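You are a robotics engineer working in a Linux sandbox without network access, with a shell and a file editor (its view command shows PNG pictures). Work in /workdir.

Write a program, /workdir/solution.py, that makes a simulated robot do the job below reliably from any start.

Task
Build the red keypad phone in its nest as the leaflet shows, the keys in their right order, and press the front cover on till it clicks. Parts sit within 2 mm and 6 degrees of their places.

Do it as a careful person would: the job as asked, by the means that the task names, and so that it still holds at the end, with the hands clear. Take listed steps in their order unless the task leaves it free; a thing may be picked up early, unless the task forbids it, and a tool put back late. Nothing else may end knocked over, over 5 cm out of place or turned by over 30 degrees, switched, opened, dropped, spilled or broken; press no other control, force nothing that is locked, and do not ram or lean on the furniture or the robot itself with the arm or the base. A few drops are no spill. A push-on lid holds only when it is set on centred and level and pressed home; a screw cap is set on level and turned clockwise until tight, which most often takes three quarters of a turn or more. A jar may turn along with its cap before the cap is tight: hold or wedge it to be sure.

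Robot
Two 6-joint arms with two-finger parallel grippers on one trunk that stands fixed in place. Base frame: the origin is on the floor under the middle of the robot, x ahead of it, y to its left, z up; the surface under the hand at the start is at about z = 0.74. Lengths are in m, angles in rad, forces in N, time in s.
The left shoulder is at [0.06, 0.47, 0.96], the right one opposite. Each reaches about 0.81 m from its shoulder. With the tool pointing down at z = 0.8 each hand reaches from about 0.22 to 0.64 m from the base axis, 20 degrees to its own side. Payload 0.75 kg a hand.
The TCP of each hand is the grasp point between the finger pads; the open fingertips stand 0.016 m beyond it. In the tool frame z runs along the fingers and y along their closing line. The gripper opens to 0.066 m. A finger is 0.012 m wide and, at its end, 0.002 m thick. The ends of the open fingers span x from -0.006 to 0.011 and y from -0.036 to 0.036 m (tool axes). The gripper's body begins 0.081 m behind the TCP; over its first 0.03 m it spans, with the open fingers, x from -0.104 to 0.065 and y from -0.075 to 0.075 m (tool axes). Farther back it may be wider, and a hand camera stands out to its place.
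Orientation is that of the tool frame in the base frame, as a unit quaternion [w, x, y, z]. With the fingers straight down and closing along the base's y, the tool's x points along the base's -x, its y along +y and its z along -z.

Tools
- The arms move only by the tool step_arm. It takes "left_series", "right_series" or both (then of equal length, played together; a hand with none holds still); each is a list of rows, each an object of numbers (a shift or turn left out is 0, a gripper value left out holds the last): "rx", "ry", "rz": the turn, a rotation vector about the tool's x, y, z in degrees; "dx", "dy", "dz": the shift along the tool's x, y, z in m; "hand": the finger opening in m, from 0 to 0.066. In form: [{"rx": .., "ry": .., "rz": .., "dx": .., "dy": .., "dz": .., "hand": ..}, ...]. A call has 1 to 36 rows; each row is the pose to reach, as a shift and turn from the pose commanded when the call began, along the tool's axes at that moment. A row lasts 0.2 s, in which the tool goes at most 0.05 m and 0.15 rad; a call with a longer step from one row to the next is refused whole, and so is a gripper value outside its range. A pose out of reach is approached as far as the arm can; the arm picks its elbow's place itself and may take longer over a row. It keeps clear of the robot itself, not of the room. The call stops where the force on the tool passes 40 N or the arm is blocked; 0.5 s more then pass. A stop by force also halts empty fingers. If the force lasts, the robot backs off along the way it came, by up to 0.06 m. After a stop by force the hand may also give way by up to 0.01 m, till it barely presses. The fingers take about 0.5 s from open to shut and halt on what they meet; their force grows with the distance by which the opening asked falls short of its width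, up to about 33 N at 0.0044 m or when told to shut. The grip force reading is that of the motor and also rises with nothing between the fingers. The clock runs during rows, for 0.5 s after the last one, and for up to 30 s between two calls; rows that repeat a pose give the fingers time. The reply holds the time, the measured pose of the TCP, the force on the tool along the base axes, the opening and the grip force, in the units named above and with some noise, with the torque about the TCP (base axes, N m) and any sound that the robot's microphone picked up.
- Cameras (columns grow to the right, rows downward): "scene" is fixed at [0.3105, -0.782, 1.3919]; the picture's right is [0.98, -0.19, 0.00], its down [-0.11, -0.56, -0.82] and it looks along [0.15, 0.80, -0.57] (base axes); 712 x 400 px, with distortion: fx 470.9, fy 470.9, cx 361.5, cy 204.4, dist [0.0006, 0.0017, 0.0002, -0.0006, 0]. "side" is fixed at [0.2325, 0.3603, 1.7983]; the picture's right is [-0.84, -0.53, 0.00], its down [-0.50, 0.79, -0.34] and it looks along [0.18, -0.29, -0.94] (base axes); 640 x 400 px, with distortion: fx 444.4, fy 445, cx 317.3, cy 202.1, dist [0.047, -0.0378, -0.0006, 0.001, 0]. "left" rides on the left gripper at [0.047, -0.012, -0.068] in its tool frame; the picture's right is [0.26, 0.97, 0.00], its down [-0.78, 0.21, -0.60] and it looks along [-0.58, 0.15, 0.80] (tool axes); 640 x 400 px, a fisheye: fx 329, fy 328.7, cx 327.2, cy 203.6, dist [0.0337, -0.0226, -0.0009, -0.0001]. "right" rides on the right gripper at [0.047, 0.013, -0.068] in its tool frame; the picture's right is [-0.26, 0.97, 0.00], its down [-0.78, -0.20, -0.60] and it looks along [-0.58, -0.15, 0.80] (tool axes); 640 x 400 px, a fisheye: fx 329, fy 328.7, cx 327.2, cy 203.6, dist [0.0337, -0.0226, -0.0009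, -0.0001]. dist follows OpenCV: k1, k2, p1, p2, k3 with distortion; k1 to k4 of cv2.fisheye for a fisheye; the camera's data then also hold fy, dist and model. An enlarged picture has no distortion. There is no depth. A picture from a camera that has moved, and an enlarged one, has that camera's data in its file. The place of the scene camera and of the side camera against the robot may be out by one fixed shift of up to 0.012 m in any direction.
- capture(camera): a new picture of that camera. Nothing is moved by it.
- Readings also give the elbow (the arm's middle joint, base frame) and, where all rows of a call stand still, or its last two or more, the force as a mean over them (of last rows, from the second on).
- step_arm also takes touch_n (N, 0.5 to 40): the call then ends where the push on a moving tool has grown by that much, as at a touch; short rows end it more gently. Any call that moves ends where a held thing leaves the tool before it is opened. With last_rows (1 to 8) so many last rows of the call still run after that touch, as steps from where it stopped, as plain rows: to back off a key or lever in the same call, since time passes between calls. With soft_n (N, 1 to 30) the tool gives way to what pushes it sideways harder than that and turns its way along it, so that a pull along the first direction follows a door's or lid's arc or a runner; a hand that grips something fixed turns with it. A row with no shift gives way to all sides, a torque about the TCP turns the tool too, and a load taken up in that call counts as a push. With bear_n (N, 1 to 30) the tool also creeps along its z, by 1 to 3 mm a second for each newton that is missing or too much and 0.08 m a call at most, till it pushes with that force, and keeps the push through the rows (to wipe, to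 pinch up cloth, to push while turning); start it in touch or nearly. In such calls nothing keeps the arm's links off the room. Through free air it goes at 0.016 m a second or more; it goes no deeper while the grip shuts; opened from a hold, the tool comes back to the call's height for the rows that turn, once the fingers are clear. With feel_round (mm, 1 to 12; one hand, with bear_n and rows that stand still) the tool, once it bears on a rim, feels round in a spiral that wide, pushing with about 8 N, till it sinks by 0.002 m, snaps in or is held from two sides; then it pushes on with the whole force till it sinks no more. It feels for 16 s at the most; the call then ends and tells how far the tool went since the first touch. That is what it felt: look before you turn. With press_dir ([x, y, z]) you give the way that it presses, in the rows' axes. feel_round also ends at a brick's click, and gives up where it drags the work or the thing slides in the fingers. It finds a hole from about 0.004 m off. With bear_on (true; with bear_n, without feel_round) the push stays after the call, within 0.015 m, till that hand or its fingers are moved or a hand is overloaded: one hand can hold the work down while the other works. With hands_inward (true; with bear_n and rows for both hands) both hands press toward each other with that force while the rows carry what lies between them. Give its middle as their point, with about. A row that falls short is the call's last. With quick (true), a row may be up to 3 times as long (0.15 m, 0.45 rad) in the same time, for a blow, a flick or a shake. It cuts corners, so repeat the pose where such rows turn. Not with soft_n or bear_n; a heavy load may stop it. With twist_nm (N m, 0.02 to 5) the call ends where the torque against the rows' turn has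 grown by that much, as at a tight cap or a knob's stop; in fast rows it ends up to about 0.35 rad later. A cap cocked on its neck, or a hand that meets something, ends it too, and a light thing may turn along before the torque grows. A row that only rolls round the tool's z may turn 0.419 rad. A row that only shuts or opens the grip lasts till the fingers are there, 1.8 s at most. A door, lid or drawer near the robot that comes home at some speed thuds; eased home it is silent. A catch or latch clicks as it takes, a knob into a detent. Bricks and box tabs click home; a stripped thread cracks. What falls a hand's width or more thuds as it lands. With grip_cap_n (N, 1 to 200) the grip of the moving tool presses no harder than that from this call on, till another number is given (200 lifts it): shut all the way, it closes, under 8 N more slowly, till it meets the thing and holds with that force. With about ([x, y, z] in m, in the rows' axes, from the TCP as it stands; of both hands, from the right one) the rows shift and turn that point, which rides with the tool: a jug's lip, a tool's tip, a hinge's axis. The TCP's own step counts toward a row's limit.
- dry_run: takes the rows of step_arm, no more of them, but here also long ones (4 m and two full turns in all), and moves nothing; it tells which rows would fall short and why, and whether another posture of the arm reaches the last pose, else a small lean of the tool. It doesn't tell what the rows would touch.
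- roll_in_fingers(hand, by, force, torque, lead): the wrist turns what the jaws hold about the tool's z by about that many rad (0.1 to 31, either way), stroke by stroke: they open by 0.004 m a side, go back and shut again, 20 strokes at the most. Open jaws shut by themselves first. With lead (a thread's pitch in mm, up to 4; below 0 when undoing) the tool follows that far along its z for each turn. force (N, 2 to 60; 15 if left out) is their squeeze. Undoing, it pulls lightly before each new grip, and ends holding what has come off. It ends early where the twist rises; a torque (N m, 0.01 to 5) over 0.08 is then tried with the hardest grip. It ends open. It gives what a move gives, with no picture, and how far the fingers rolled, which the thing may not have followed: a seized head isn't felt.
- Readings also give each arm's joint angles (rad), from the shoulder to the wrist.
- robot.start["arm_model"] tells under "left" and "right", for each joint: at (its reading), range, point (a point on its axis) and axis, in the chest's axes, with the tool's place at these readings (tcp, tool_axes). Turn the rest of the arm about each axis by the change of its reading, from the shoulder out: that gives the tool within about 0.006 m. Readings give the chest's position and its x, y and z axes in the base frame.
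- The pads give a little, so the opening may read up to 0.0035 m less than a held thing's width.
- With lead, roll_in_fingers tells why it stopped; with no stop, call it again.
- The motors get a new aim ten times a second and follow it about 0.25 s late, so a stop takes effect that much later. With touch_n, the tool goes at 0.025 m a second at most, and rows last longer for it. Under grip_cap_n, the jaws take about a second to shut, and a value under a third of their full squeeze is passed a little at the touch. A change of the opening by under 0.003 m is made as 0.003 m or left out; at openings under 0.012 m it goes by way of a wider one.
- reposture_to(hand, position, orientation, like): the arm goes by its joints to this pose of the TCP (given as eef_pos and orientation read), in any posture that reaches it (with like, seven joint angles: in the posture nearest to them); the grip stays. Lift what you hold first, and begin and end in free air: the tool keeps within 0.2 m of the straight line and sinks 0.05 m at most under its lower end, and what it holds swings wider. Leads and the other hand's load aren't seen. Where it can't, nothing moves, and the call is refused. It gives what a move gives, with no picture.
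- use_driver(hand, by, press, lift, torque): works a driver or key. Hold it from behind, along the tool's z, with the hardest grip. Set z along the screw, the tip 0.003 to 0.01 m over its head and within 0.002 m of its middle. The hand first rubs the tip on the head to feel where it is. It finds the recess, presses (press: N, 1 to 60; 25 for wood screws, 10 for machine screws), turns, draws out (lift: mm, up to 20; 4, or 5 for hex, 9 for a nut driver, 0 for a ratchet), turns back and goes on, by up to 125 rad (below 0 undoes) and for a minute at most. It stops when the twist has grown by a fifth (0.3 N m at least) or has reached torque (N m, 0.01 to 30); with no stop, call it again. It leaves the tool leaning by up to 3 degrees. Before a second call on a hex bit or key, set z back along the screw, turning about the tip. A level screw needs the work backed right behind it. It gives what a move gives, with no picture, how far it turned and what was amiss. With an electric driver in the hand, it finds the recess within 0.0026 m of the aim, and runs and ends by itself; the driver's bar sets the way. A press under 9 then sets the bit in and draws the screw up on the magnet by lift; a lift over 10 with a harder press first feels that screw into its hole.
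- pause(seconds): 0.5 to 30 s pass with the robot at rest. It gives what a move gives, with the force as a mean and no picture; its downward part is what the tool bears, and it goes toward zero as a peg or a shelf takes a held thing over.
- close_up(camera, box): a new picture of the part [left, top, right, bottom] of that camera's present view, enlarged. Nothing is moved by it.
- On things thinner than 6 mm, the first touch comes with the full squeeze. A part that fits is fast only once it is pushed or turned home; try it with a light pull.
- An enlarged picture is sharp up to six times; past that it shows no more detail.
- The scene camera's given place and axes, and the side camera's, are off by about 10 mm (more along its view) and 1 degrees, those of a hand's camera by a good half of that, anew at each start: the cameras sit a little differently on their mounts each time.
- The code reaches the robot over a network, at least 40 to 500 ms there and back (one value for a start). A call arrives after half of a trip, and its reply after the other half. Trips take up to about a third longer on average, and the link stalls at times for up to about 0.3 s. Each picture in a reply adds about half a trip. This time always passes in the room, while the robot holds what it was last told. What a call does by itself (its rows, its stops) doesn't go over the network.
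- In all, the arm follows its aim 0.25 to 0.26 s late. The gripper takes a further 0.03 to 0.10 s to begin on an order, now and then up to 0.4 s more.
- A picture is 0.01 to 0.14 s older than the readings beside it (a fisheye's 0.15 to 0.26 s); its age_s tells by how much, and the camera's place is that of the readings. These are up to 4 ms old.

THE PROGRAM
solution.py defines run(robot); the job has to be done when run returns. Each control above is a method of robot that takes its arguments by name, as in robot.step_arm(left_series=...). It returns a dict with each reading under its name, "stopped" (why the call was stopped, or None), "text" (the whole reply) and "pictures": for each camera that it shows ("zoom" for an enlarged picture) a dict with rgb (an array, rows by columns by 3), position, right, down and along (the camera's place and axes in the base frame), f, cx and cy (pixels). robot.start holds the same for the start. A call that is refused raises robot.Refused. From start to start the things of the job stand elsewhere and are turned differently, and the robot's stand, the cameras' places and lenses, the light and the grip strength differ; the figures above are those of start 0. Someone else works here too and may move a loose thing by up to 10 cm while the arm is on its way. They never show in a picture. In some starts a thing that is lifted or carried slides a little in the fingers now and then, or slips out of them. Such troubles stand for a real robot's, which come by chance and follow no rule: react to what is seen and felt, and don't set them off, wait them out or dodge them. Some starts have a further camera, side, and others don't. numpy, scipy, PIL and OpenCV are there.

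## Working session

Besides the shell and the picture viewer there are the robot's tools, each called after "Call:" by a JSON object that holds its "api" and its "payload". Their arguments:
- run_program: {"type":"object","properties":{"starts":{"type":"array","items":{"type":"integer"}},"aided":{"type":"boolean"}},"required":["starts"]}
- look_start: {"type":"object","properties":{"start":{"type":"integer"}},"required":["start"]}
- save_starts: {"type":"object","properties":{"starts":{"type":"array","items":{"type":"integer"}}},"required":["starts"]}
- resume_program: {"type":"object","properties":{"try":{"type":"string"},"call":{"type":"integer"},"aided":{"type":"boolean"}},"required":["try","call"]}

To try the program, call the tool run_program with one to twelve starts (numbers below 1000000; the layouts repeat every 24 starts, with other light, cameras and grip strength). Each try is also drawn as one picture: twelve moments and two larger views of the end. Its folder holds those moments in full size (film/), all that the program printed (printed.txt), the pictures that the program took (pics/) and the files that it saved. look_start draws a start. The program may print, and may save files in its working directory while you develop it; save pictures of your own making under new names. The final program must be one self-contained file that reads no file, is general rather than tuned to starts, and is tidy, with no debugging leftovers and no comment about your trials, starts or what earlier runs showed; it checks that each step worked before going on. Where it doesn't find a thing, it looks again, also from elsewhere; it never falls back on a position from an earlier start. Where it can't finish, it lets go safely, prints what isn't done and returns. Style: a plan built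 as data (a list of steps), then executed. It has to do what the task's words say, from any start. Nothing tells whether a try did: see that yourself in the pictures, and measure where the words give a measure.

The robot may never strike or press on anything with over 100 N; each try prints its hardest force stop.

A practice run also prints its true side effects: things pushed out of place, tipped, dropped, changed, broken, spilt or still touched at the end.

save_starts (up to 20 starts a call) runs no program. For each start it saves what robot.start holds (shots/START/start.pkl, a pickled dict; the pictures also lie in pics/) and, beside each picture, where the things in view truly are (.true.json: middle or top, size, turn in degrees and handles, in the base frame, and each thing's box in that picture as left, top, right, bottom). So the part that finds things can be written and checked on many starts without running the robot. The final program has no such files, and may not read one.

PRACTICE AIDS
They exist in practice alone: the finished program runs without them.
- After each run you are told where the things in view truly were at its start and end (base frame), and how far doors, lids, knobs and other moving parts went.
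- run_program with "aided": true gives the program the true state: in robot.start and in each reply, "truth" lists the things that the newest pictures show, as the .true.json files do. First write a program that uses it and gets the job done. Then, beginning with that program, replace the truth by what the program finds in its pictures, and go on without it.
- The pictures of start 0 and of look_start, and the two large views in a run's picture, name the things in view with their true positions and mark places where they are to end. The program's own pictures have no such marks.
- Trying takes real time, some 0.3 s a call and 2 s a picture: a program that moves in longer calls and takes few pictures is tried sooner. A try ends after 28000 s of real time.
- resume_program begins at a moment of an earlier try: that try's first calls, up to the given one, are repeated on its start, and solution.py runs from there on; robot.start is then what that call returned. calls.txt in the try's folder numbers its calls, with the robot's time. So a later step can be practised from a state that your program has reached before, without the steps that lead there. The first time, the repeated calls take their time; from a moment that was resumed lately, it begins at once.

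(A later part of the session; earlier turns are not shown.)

View /workdir/dev/v.png

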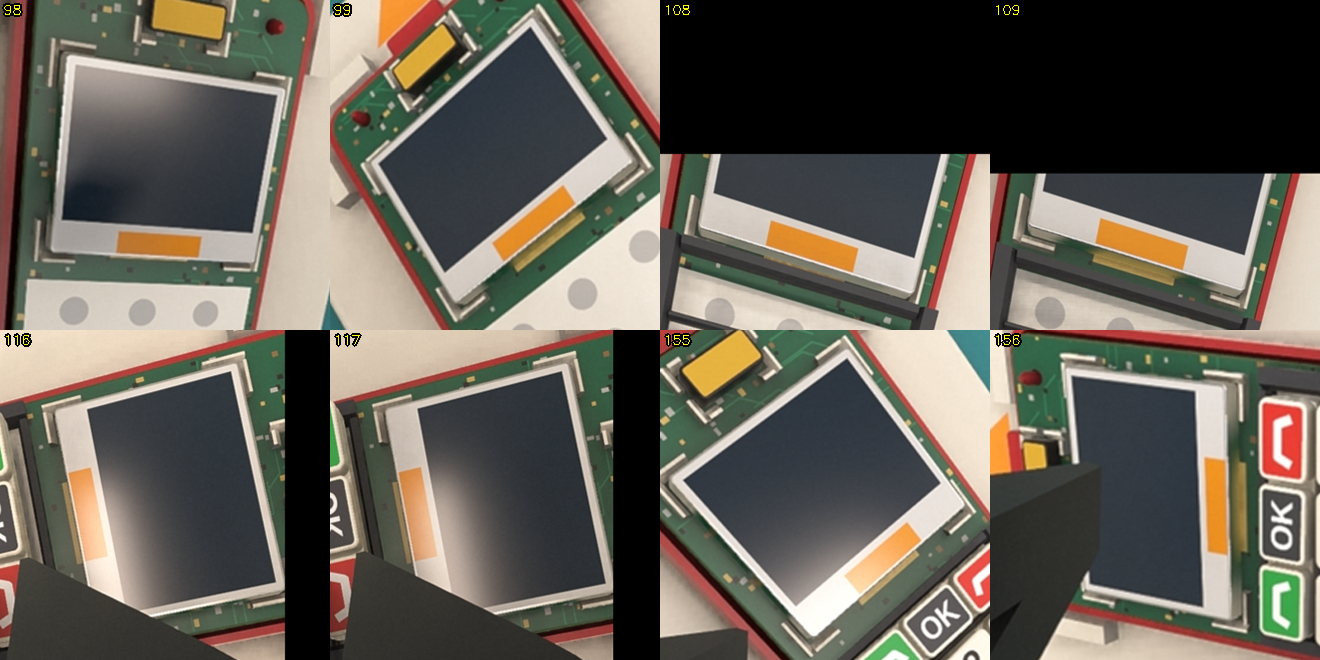

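```bash
cd /workdir; wc -l src/*; cat src/7_job.py
```

```text
   180 src/1_geometry.py
   284 src/2_models.py
   484 src/3_vision.py
   541 src/4_arm.py
   148 src/5_finding.py
   342 src/6_planner.py
   500 src/7_job.py
    87 src/8_run.py
  2566 total


# ---------------------------------------------------------------- the plan

@dataclass
class Seat:
    """Put a part on its support, at this place in the support's frame, between guides this tall.

    It is let go with this gap over them, and only when it is this near along its own x and y. All in mm.
    """
    part: str
    support: str
    at: tuple
    guide: float
    near: tuple = (0.5, 0.5)
    gap: float = 1.0


@dataclass
class Press:
    """Press a seated part home at these points (mm, in its frame)."""
    part: str
    points: tuple


KEY_ROW = {"guide": 2.4, "near": (0.55, 0.3), "gap": 1.6}
PLAN = [
    Seat("back shell", "nest", (0, 0, NEST_TOP + 1.45), 3.0, (1.1, 1.0)),
    Seat("motor", "back shell", (14.5, 34, SHELL_FLOOR), 2.7),
    Seat("speaker", "back shell", (-10.5, 34, SHELL_FLOOR), 2.7),
    Seat("battery", "back shell", (0, -18, SHELL_FLOOR), 2.7, (0.6, 0.6)),
    Seat("board", "back shell", (0, 0, BOARD_SEAT), 4.9, (0.7, 0.6)),
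    Seat("earpiece", "board", (0, 52.4, BOARD_TOP), 2.0, (0.45, 0.45)),
    Seat("display", "board", (0, 27, BOARD_TOP), 2.0),
    Seat("key frame", "board", (0, -27, BOARD_TOP), 3.7, (0.6, 0.6)),
    Seat("call row", "key frame", (0, 25, 0), **KEY_ROW),
    Seat("row 123", "key frame", (0, 14, 0), **KEY_ROW),
    Seat("row 456", "key frame", (0, 3, 0), **KEY_ROW),
    Seat("row 789", "key frame", (0, -8, 0), **KEY_ROW),
    Seat("row *0#", "key frame", (0, -19, 0), **KEY_ROW),
    Seat("front cover", "back shell", (0, 0, SHELL_RIM + 0.9), 1.7, (0.7, 0.6)),
    Press("front cover", ((0, 9.5), (0, 49), (0, -57)))]
SEATS = {step.part: step for step in PLAN if isinstance(step, Seat)}


def place_in_nest(name):
    return np.zeros(3) if name == "nest" else place_in_nest(SEATS[name].support) + SEATS[name].at


@functools.cache
def phone_of(*names):
    """The nest with these parts in their seats, as one shape."""
    return assembled([(NEST, np.zeros(3))] + [(SHAPES[name], place_in_nest(name)) for name in names])


# ---------------------------------------------------------------- the workplace

TABLE_HEIGHT = 0.74
OVERVIEWS = ((0.45, 0.1, 25), (0.45, 0.1, 55), (0.48, 0.22, 25), (0.42, 0.02, 35))
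NEST_VIEWS = (((0, 0, 1), 2.2), ((-0.7, 0, 1), -0.8), ((0, 0.7, 1), 0.7), ((-0.5, 0.5, 1), -2.4),
              ((-0.6, -0.3, 1), 0.8), ((0.3, 0.5, 1), 2.4), ((-0.9, 0.2, 1), 2.6))
WORK_AREA = (np.array([0.24, -0.44]), np.array([0.76, 0.55]))
SURVEY_SLANTS = ((0, 0, 1), (-0.4, 0.3, 1), (-0.3, -0.4, 1))
PHONE_DOUBT = spread(1.5 * MM, 0.5 * DEG)
SEATED_DOUBT = spread(0.7 * MM, 2 * DEG)
SUPPORT_DOUBT = spread(np.array([0.7, 0.7, 0.3]) * MM, np.array([0.3, 0.3, 0.8]) * DEG)


def side_for(point):
    return "left" if point[1] > -0.02 else "right"


def corner_gap(shape, first, second):
    """How far the corners of a shape in one pose are from those in another, sideways and upward."""
    gaps = carry(second, shape.corners) - carry(first, shape.corners)
    return np.array([np.linalg.norm(gaps[:, :2], axis=1).max(), np.abs(gaps[:, 2]).max()])


def overlapping(first, second):
    """Whether of two (shape, pose) pairs one has its middle within the other's outline."""
    return any((np.abs((inverse(place) @ other)[:2, 3]) < shape.size[:2] / 2).all()
               for (shape, place), (_, other) in ((first, second), (second, first)))


class Workplace:
    """The arms, the table, the nest and the parts, as far as they have been measured."""

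    def __init__(self, robot):
        self.table = Table(TABLE_HEIGHT)
        self.arms = {side: Arm(robot, side, self.table) for side in ("right", "left")}
        self.calibration = Calibration(list(self.arms.values()))
        self.nest = self.active = None
        self.seated, self.pressed, self.loose, self.overviews = [], [], {}, []
        self.blamed = {name: [] for name in SEATS}
        self.unseen = {}
        self.surveys = self.misses = 0

    def use(self, side):
        """The arm on this side, with the other one out of its way."""
        if self.active != side:
            self.arms["left" if side == "right" else "right"].park()
            self.active = side
        return self.arms[side]

    @property
    def phone(self):
        return phone_of(*self.seated)

    def seat_of(self, name):
        return self.nest @ pose(None, place_in_nest(name) * MM)

    def is_in_seat(self, name, seen, lenience=1.0):
        shape = SHAPES[name]
        tolerance = np.array([2 * MM, np.clip(0.62 * SEATS[name].guide, 1.25, 2) * MM + 0.008 * shape.radius])
        seat = self.seat_of(name)
        return (corner_gap(shape, seat, squared_up(name, seen, seat).pose) < lenience * tolerance).all()

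    def note_seated(self, name):
        self.seated.append(name)
        self.remember(name, [])

    def unseat(self, name):
        self.seated.remove(name)
        self.remember(name, [Estimate(self.seat_of(name), SEATED_DOUBT)])

    def shift_in(self, picture, name, place):
        """The frame that moves the known phone, and above all a part's support, onto that in a picture.

        The part itself is at this place, where it hides some of the phone.
        """
        view, support = copy.copy(picture), SEATS[name].support
        view.hiding = [(SHAPES[name], place), *picture.hiding]
        seen = fit(view, self.phone, Estimate(self.nest, PHONE_DOUBT), camera_doubt=NO_DOUBT)
        shift = seen.pose @ inverse(self.nest) if seen.score > 0.4 else np.eye(4)
        if support not in self.seated:
            return shift
        number = self.seated.index(support)
        view.hiding += [(SHAPES[later], shift @ self.seat_of(later)) for later in self.seated[number + 1:]]
        seen = fit(view, SHAPES[support], Estimate(shift @ self.seat_of(support), SUPPORT_DOUBT),
                   [(phone_of(*self.seated[:number]), shift @ self.nest)], NO_DOUBT)
        return seen.pose @ inverse(self.seat_of(support)) if seen.score > 0.45 else shift

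    def review(self, pictures, newest):
        """Take back the uncovered parts that two pictures no longer show in their seats."""
        things = [(SHAPES[name], self.seat_of(name)) for name in self.seated] + [newest]
        for number, name in enumerate(list(self.seated)):
            if not any(overlapping(things[number], later) for later in things[number + 1:]):
                guess = Estimate(self.seat_of(name), SEATED_DOUBT)
                behind = [(phone_of(*(other for other in self.seated if other != name)), self.nest), newest]
                sightings = [fit(picture, SHAPES[name], guess, behind) for picture in pictures]
                sure = max(conviction(picture, name, seen) for picture, seen in zip(pictures, sightings))
                if sure <= 0 or not self.is_in_seat(name, fused(*sightings), 1.25):
                    self.unseat(name)

    def loose_things(self, but=None):
        return [(SHAPES[name], places[0].pose) for name, places in self.loose.items() if places and name != but]

    def remember(self, name, places):
        self.loose[name] = places
        self.table.furnish(self.loose_things())

    def sight_nest(self, arm, picture, known):
        guesses = [Estimate(self.calibration.nest, spread(0.004, 2 * DEG))] if known else []
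        for _ in range(2):
            seen = max((recognise(picture, {"nest": NEST}, guess)[1] for guess in guesses),
                       key=lambda estimate: estimate.score, default=None)
            if seen and seen.score > 0.5 and (seen.pose[:3, 1] @ self.calibration.nest[:3, 1] > 0.9
                                              or not self.calibration.has_nest):
                if not self.calibration.has_nest:
                    self.calibration.guess_nest(seen.pose, TABLE_HEIGHT)
                self.calibration.add(arm, picture, seen, of_nest=True)
                return True
            guesses = search(picture, NEST, "top", TABLE_HEIGHT)
        return False

    def calibrate(self, side):
        arm, sign = self.use(side), 1 if side == "left" else -1
        fingers_seen = nest_seen = False
        for number, (x, y, lean) in enumerate(OVERVIEWS):
            if number >= 2 and fingers_seen and nest_seen:
                break
            arm.go(joints_at(side, tool_pose([x, y * sign, TABLE_HEIGHT + 0.24], np.pi, lean * DEG)), WIDE_OPEN)
            fingers_seen = fingers_seen or self.calibration.add_fingers(arm)
            picture = arm.photo()
            nest_seen |= self.sight_nest(arm, picture, nest_seen)
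            self.overviews.append(picture)
        if not (fingers_seen and nest_seen):
            raise Trouble("the %s camera does not find the nest and its own fingers" % side)
        self.table.redraw(self.overviews)
        self.table.find_leaflet(self.calibration.nest)
        sights = 0
        for (x, y, z), spin in NEST_VIEWS:
            picture = arm.look(self.calibration.nest[:3, 3], 0.19, 0.1, (x, y * sign, z), spin * sign)
            sights += self.sight_nest(arm, picture, True)
        if sights < 4:
            raise Trouble("the %s arm could not be calibrated" % side)
        self.nest = self.calibration.nest
        self.table.height = self.nest[2, 3]

    def survey(self):
        """Picture all of the work area that is not known to be bare, and find the loose parts in it."""
        table, pictures = self.table, []
        slant = SURVEY_SLANTS[self.surveys % len(SURVEY_SLANTS)]
        spots = np.mgrid[tuple(slice(low, high, 0.008) for low, high in zip(*WORK_AREA))].reshape(2, -1).T
        spots = np.column_stack([spots, np.full(len(spots), table.height)])
        spots = spots[table.terrain(~widened(table.nest | (table.leaflet > 0), 0.012)).at(spots)]
        if self.surveys:
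            table.bare[:] = False
        while len(spots := spots[~table.terrain(table.bare).at(spots)]):
            first = spots[np.argmax(spots[:, 1] * (1 if self.active == "left" or not pictures else -1))]
            near = np.linalg.norm(spots - first, axis=1) < 0.11
            aim = spots[near].mean(axis=0)
            pictures.append(self.use(side_for(aim)).look(aim, 0.22, 0.125, slant))
            shown = table.terrain(~widened(~table.note(pictures[-1]), 0.02)).at(spots)
            spots = spots[~shown & (np.linalg.norm(spots - first, axis=1) > 0.03)]
        if not self.surveys:
            table.redraw(self.overviews + pictures)
            table.find_leaflet(self.nest)
        self.surveys += 1
        self.loose = self.find(pictures, [name for name in SEATS if name not in self.seated], {})
        table.furnish(self.loose_things())

    def find(self, pictures, names, known, phone=()):
        return {name: [squared_up(name, seen, self.seat_of(name)) for seen in places if not self.is_rack(name, seen)]
                for name, places in find_parts(pictures, names, known, self.table, phone).items()}

    def is_rack(self, name, seen):
        """Whether the blank side of a part that has been handled seems to show where something has always stood."""
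        shape = SHAPES[name]
        return (bool(self.blamed[name]) and shape.radius > TINY and face_up(seen.pose) != "top"
                and self.table.fixed[self.table.footprint(shape, seen.pose)].mean() > 0.75)

    def inspect(self, name, guess):
        """Whether the part lies near a guess, by a close look from two sides, which change after each miss."""
        centre, radius = middle_of(name, guess), SHAPES[name].radius
        if on_nest := self.table.terrain(self.table.nest).at(centre):
            centre, radius = (centre + carry(self.nest, UP * 0.02)) / 2, max(radius, 0.05)
        arm = self.use(side_for(centre))
        inward = unit((SHOULDER[arm.side] - centre) * (1, 1, 0))
        across = about_z(self.misses * 65 * DEG) @ np.cross(UP, inward)
        pictures = [arm.look(centre, 0.135 + 0.5 * radius, radius + 0.025, UP + 0.15 * inward + aside * across)
                    for aside in (-0.45, 0.45)]
        for picture in pictures:
            if on_nest:
                picture.move(inverse(self.shift_in(picture, name, guess.pose)))
            self.table.note(picture)
        sure, member, seen = study(pictures, name, guess.loosened(1.5 * MM, 3 * DEG), self.table.height,
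                                   [(self.phone, self.nest)])
        if sure <= 0 or not rests_near(member, seen, self.table.height) or self.is_rack(name, seen):
            self.misses += 1
            return False
        self.misses = 0
        self.table.fixed &= ~widened(self.table.footprint(SHAPES[name], seen.pose), 5 * MM)
        if face_up(seen.pose) != "top":
            member = name
        if member not in self.seated:
            self.remember(member, [squared_up(member, seen, guess.pose)])
            if on_nest:
                self.review(pictures, (SHAPES[member], seen.pose))
        return member == name

    def look_round(self, name, centre):
        """Where a part may be that has gone from a place."""
        arm = self.use(side_for(centre))
        pictures = [arm.look(centre + (x, y, 0), 0.22, 0.125) for x, y in ((-0.05, -0.05), (-0.05, 0.05), (0.04, 0))]
        for picture in pictures:
            self.table.note(picture)
        known = {other: places[0] for other, places in self.loose.items() if places and other != name}
        return self.find(pictures, [name], known, [(self.phone, self.nest)]).get(name, [])

    def locate(self, name):
        """A part's estimate, from a close look; it is searched for, farther and farther afield, if need be."""
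        last = self.loose.get(name, [])[:1]

        def guesses():
            yield from self.loose.get(name, [])[:3]
            for seen in last:
                yield from self.look_round(name, middle_of(name, seen))[:3] + last
            for _ in SURVEY_SLANTS:
                self.survey()
                yield from self.loose.get(name, [])[:3] + self.look_round(name, self.nest[:3, 3])[:3]

        if not any(self.inspect(name, guess) for guess in guesses()):
            self.remember(name, last)
            raise Trouble("the %s is not to be found" % name)
        return self.loose[name][0]


# ---------------------------------------------------------------- handling the parts

GRIP_FORCE = 14
HOLD_DOUBT = (1.0 * MM, 3 * DEG)
MOVES_PER_PART = 10
LOOKS = 4

# How far a part may have slid and turned in the fingers, and how much better that has to fit a picture.
SLIPS = ((0.01 * MM, 0.01 * DEG, 0.0), (0.5 * MM, 0.8 * DEG, 0.12), (1.5 * MM, 3 * DEG, 0.2), (4 * MM, 12 * DEG, 0.3))
SWINGS, SWUNG = np.array([-50, -25, 25, 50]) * DEG, (4 * MM, 12 * DEG, 0.42)
SURE_HOLD, FAIR_HOLD, UNKNOWN_HOLD = 0.5, 0.35, 0.15


class Handling:
    """Brings one part from wherever it lies into its seat."""

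    def __init__(self, place, step):
        self.place, self.step, self.name, self.shape = place, step, step.part, SHAPES[step.part]
        self.arm = self.held = self.width = None
        self.lifted = False

    def photo(self, guess, least_radius=0.0):
        return self.arm.photo(middle_of(self.name, guess), max(self.shape.radius + 0.01, least_radius))

    def sight(self, guess):
        """The part near a guess, in a new picture. Missed twice in one place, it is taken to show too poorly."""
        picture, behind = self.photo(guess), [(self.place.phone, self.place.nest)]

        def sureness(seen):
            return max(conviction(picture, self.name, seen), (seen.score - 0.55) / 2)

        seen = fit(picture, self.shape, guess, behind, start=guess.loosened(1 * MM, 0))
        if sureness(seen) < 0.35:
            wider = guess.loosened(4 * MM, 12 * DEG)
            other = fit(picture, self.shape, wider, behind)
            seen = other if sureness(other) > max(1.3 * sureness(seen), 0) else seen
        if sureness(seen) > 0:
            return squared_up(self.name, seen, guess.pose)
        before, self.place.unseen[self.name] = self.place.unseen.get(self.name), guess
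        if before is None or np.linalg.norm(middle_of(self.name, guess) - middle_of(self.name, before)) > 2.5 * MM:
            raise Lost("the %s is not where it was" % self.name)
        return guess

    def is_holding(self):
        return self.arm.opening > max(self.width - 3 * MM, 0.5 * self.width)

    def note_hold(self, held):
        self.held, self.arm.load = held, carry(held.pose, self.shape.corners)

    def measure_hold(self, picture, holds, slips, shift=np.eye(4)):
        """Find which of these poses the part has in the tool's frame, or how it has slipped from one."""
        if not self.is_holding():
            raise Lost("the %s is not in the fingers" % self.name)
        tool, behind = self.arm.tool, [(self.place.phone, shift @ self.place.nest)]

        def account(hold, slide, roll, handicap):
            guess = Estimate(tool @ hold, spread(slide, roll))
            start = guess.loosened(min(3 * slide, 1.5 * MM), min(3 * roll, 2 * DEG))
            seen = squared_up(self.name, fit(picture, self.shape, guess, behind, NO_DOUBT, start=start), guess.pose)
            risen = (middle_of(self.name, seen) - middle_of(self.name, guess))[2]
            turned = np.linalg.norm(difference(guess.pose, seen.pose)[3:])
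            return seen.score - handicap - 0.12 * max(risen / MM - 0.5, 0) - 0.01 * turned / DEG, seen

        accounts = [account(hold, *slip) for hold in holds for slip in slips]
        if max(seen.score for _, seen in accounts) < SURE_HOLD:
            accounts += [account(turned_about(TIP, about_y(angle)) @ holds[-1], *SWUNG) for angle in SWINGS]
        self.note_hold(max(accounts, key=lambda pair: pair[0])[1].moved(inverse(tool)))

    def sight_phone(self):
        """Check the hold in a new picture, and return how far the phone seems shifted there."""
        held = self.held.moved(self.arm.tool)
        picture = self.photo(held, 0.05)
        shift = self.place.shift_in(picture, self.name, held.pose)
        self.measure_hold(picture, [self.held.pose], SLIPS, shift)
        if self.held.score < UNKNOWN_HOLD:
            raise Trouble("the %s cannot be made out in the fingers" % self.name)
        return shift

    def reach_for(self, move, seen):
        """Bring the open fingers down beside the part; return its estimate and the tool pose aimed at."""
        arm, grasp = self.place.use(move.arm.side), move.grasp
        tool = seen.pose @ grasp.hold
        away = unit(UP - tool[:3, 1] * tool[2, 1])
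        hover = arm.solve(shifted(tool, away * HOVER))
        arm.go(arm.solve(shifted(tool, UP * HOVER)) if hover is None else hover, WIDE_OPEN)
        seen = self.sight(seen.loosened(0.6 * MM, 0.4 * DEG))
        self.place.loose[self.name] = [seen]
        if corner_gap(self.shape, tool @ inverse(grasp.hold), seen.pose).max() > 5 * MM:
            raise Lost("the %s has moved" % self.name)
        tool, table = seen.pose @ grasp.hold, self.place.table.height_under(self.shape, seen.pose)
        arm.slide(shifted(tool, away * 0.01), move.opening)
        tips = finger_points(move.opening, (0,))
        lowest = 0.0 if grasp.ledge else carry(tool, tips)[:, 2].min() - table
        if lowest < 0.9 * MM:
            short = arm.land(shifted(tool, -UP * lowest), tips, min(1.0 * MM, (move.opening - grasp.width) / 4))
        else:
            arm.settle(shifted(tool, away * 0.008), tips, np.array([1.3, 1.3, 2.8]) * MM)
            arm.slide(shifted(tool, away * 0.5 * MM))
            short = -arm.settle(tool, tips, np.array([1.0, 1.0, 0.65]) * MM)[2]
        if short > 2.8 * MM:
            raise Trouble("the fingers do not get down beside the %s" % self.name)
        return seen, tool

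    def pick(self, move, seen):
        arm, grasp = self.arm, move.grasp
        seen, aimed = self.reach_for(move, seen)
        self.width = grasp.width
        arm.grip(0.0, grip_cap_n=GRIP_FORCE)
        self.width, centred = arm.opening + 0.8 * MM, carry(inverse(aimed) @ arm.tool, TIP) * (0, 1, 0)
        self.note_hold(seen.moved(shifted(inverse(arm.tool), centred)))
        if not -3.5 * MM - 0.2 * grasp.room < self.width - grasp.width < 3 * MM + grasp.room:
            raise Trouble("the fingers have missed the %s" % self.name)
        start = arm.tool
        try:
            arm.slide(shifted(start, UP * HOVER))
        finally:
            self.lifted = arm.tool[2, 3] > start[2, 3] + 0.3 * HOVER
        holds = [self.held.pose] + ([] if grasp.square is None else [inverse(grasp.square)])
        self.measure_hold(self.photo(self.held.moved(arm.tool)), holds, SLIPS[1:])
        self.place.table.vacate(self.shape, seen.pose)

    def let_go(self):
        """Open the fingers a little and draw them away upward."""
        arm = self.arm
        if self.held is not None:
            self.place.loose[self.name] = [self.held.moved(arm.tool).loosened(*HOLD_DOUBT)]
        self.held, self.lifted, arm.load = None, False, np.zeros((0, 3))
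        if self.width is not None:
            arm.grip(max(arm.opening, self.width) + RELEASE)
        arm.swing(TIP, 8 * MM)
        arm.slide(shifted(arm.tool, UP * HOVER))

    def grasp(self):
        return Grasp(inverse(self.held.pose), self.width)

    def carry_over(self, target):
        """Bring the held part to hover over a target."""
        joints = self.arm.solve(shifted(target @ inverse(self.held.pose), UP * HOVER))
        if joints is None:
            raise Trouble("the %s cannot be put down as it is held" % self.name)
        self.arm.go(joints)

    def put_on_table(self, planner, target):
        self.carry_over(target)
        goal = shifted(target @ inverse(self.held.pose), UP * max(-planner.finger_room(self.grasp(), target), 0))
        self.arm.land(goal, self.arm.load, 4 * MM)
        self.arm.relax()
        self.let_go()

    def put_in_seat(self, planner, target):
        """Hold the part just over its guides, and let it slip in once pictures and readings agree that it is true."""
        arm, goal = self.arm, None
        tolerance = np.append(np.array(self.step.near) * MM, 0.9 * MM + 0.004 * self.shape.radius)
        self.carry_over(target)
        arm.slide(shifted(planner.release_over(self.grasp(), target) @ inverse(self.held.pose), UP * 6 * MM))
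        for look in range(LOOKS):
            before, shift = goal, self.sight_phone()
            goal = shift @ planner.release_over(self.grasp(), target) @ inverse(self.held.pose)
            if not look:
                arm.slide(shifted(goal, UP * 1.5 * MM))
                arm.settle(goal, arm.load, 1.6 * tolerance, yaw_of(target))
                continue
            arm.settle(goal, arm.load, tolerance, yaw_of(target), steady=True)
            if (np.abs((carry(goal, arm.load) - carry(before, arm.load)) @ target[:3, :3]) < 1.2 * tolerance).all():
                break
        if (np.abs((carry(goal, arm.load) - carry(arm.tool, arm.load)) @ target[:3, :3]) > 4 * tolerance).any():
            arm.slide(shifted(arm.tool, UP * HOVER))
            raise Trouble("the %s cannot be brought over its seat" % self.name)
        self.let_go()

    def recover(self, planner):
        """Free the hand after a trouble; what it has lifted is set down on the table."""
        arm = self.arm
        for _ in range(3 * self.lifted):
            with contextlib.suppress(Trouble):
                arm.grip(0.0)
                if self.is_holding():
                    return self.put_on_table(planner, planner.anywhere(arm, self.grasp()))
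                fall = np.median(planner.gaps(carry(arm.tool, arm.load))) - self.shape.size[2] / 2
                self.held.pose = inverse(arm.tool) @ shifted(arm.tool @ self.held.pose, -UP * fall)
            if not (self.lifted and self.is_holding()):
                break
        return self.let_go()

    def move(self, seen):
        """Make one move with the part from where it was seen: into its seat, or to a better place on the table."""
        blamed = self.place.blamed[self.name]
        if len(blamed) >= MOVES_PER_PART:
            raise Trouble("the %s could not be seated" % self.name)
        planner = Planner(self.place, self.step)
        move = planner.best_move(seen.pose, blamed)
        if move.cost == np.inf:
            self.place.survey()
            raise Trouble("no hand can take the %s and put it down" % self.name)
        self.arm = move.arm
        try:
            self.pick(move, seen)
            put = planner.move_as_held(self.arm, self.grasp(), move.to_seat and self.held.score > FAIR_HOLD)
            (self.put_in_seat if put.to_seat else self.put_on_table)(planner, put.target)
            blamed.append((move.grasp.hold, 0.7))
        except Trouble as trouble:
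            blamed.append((move.grasp.hold, 0.0 if isinstance(trouble, Lost) and not self.lifted else 4.0))
            self.recover(planner)

    def advance(self):
        """Look where the part is, and unless that is its seat or another has left its own, move it."""
        place = self.place
        seated, seen = len(place.seated), place.locate(self.name)
        if place.is_in_seat(self.name, seen):
            place.note_seated(self.name)
        elif len(place.seated) == seated:
            self.move(seen)
```

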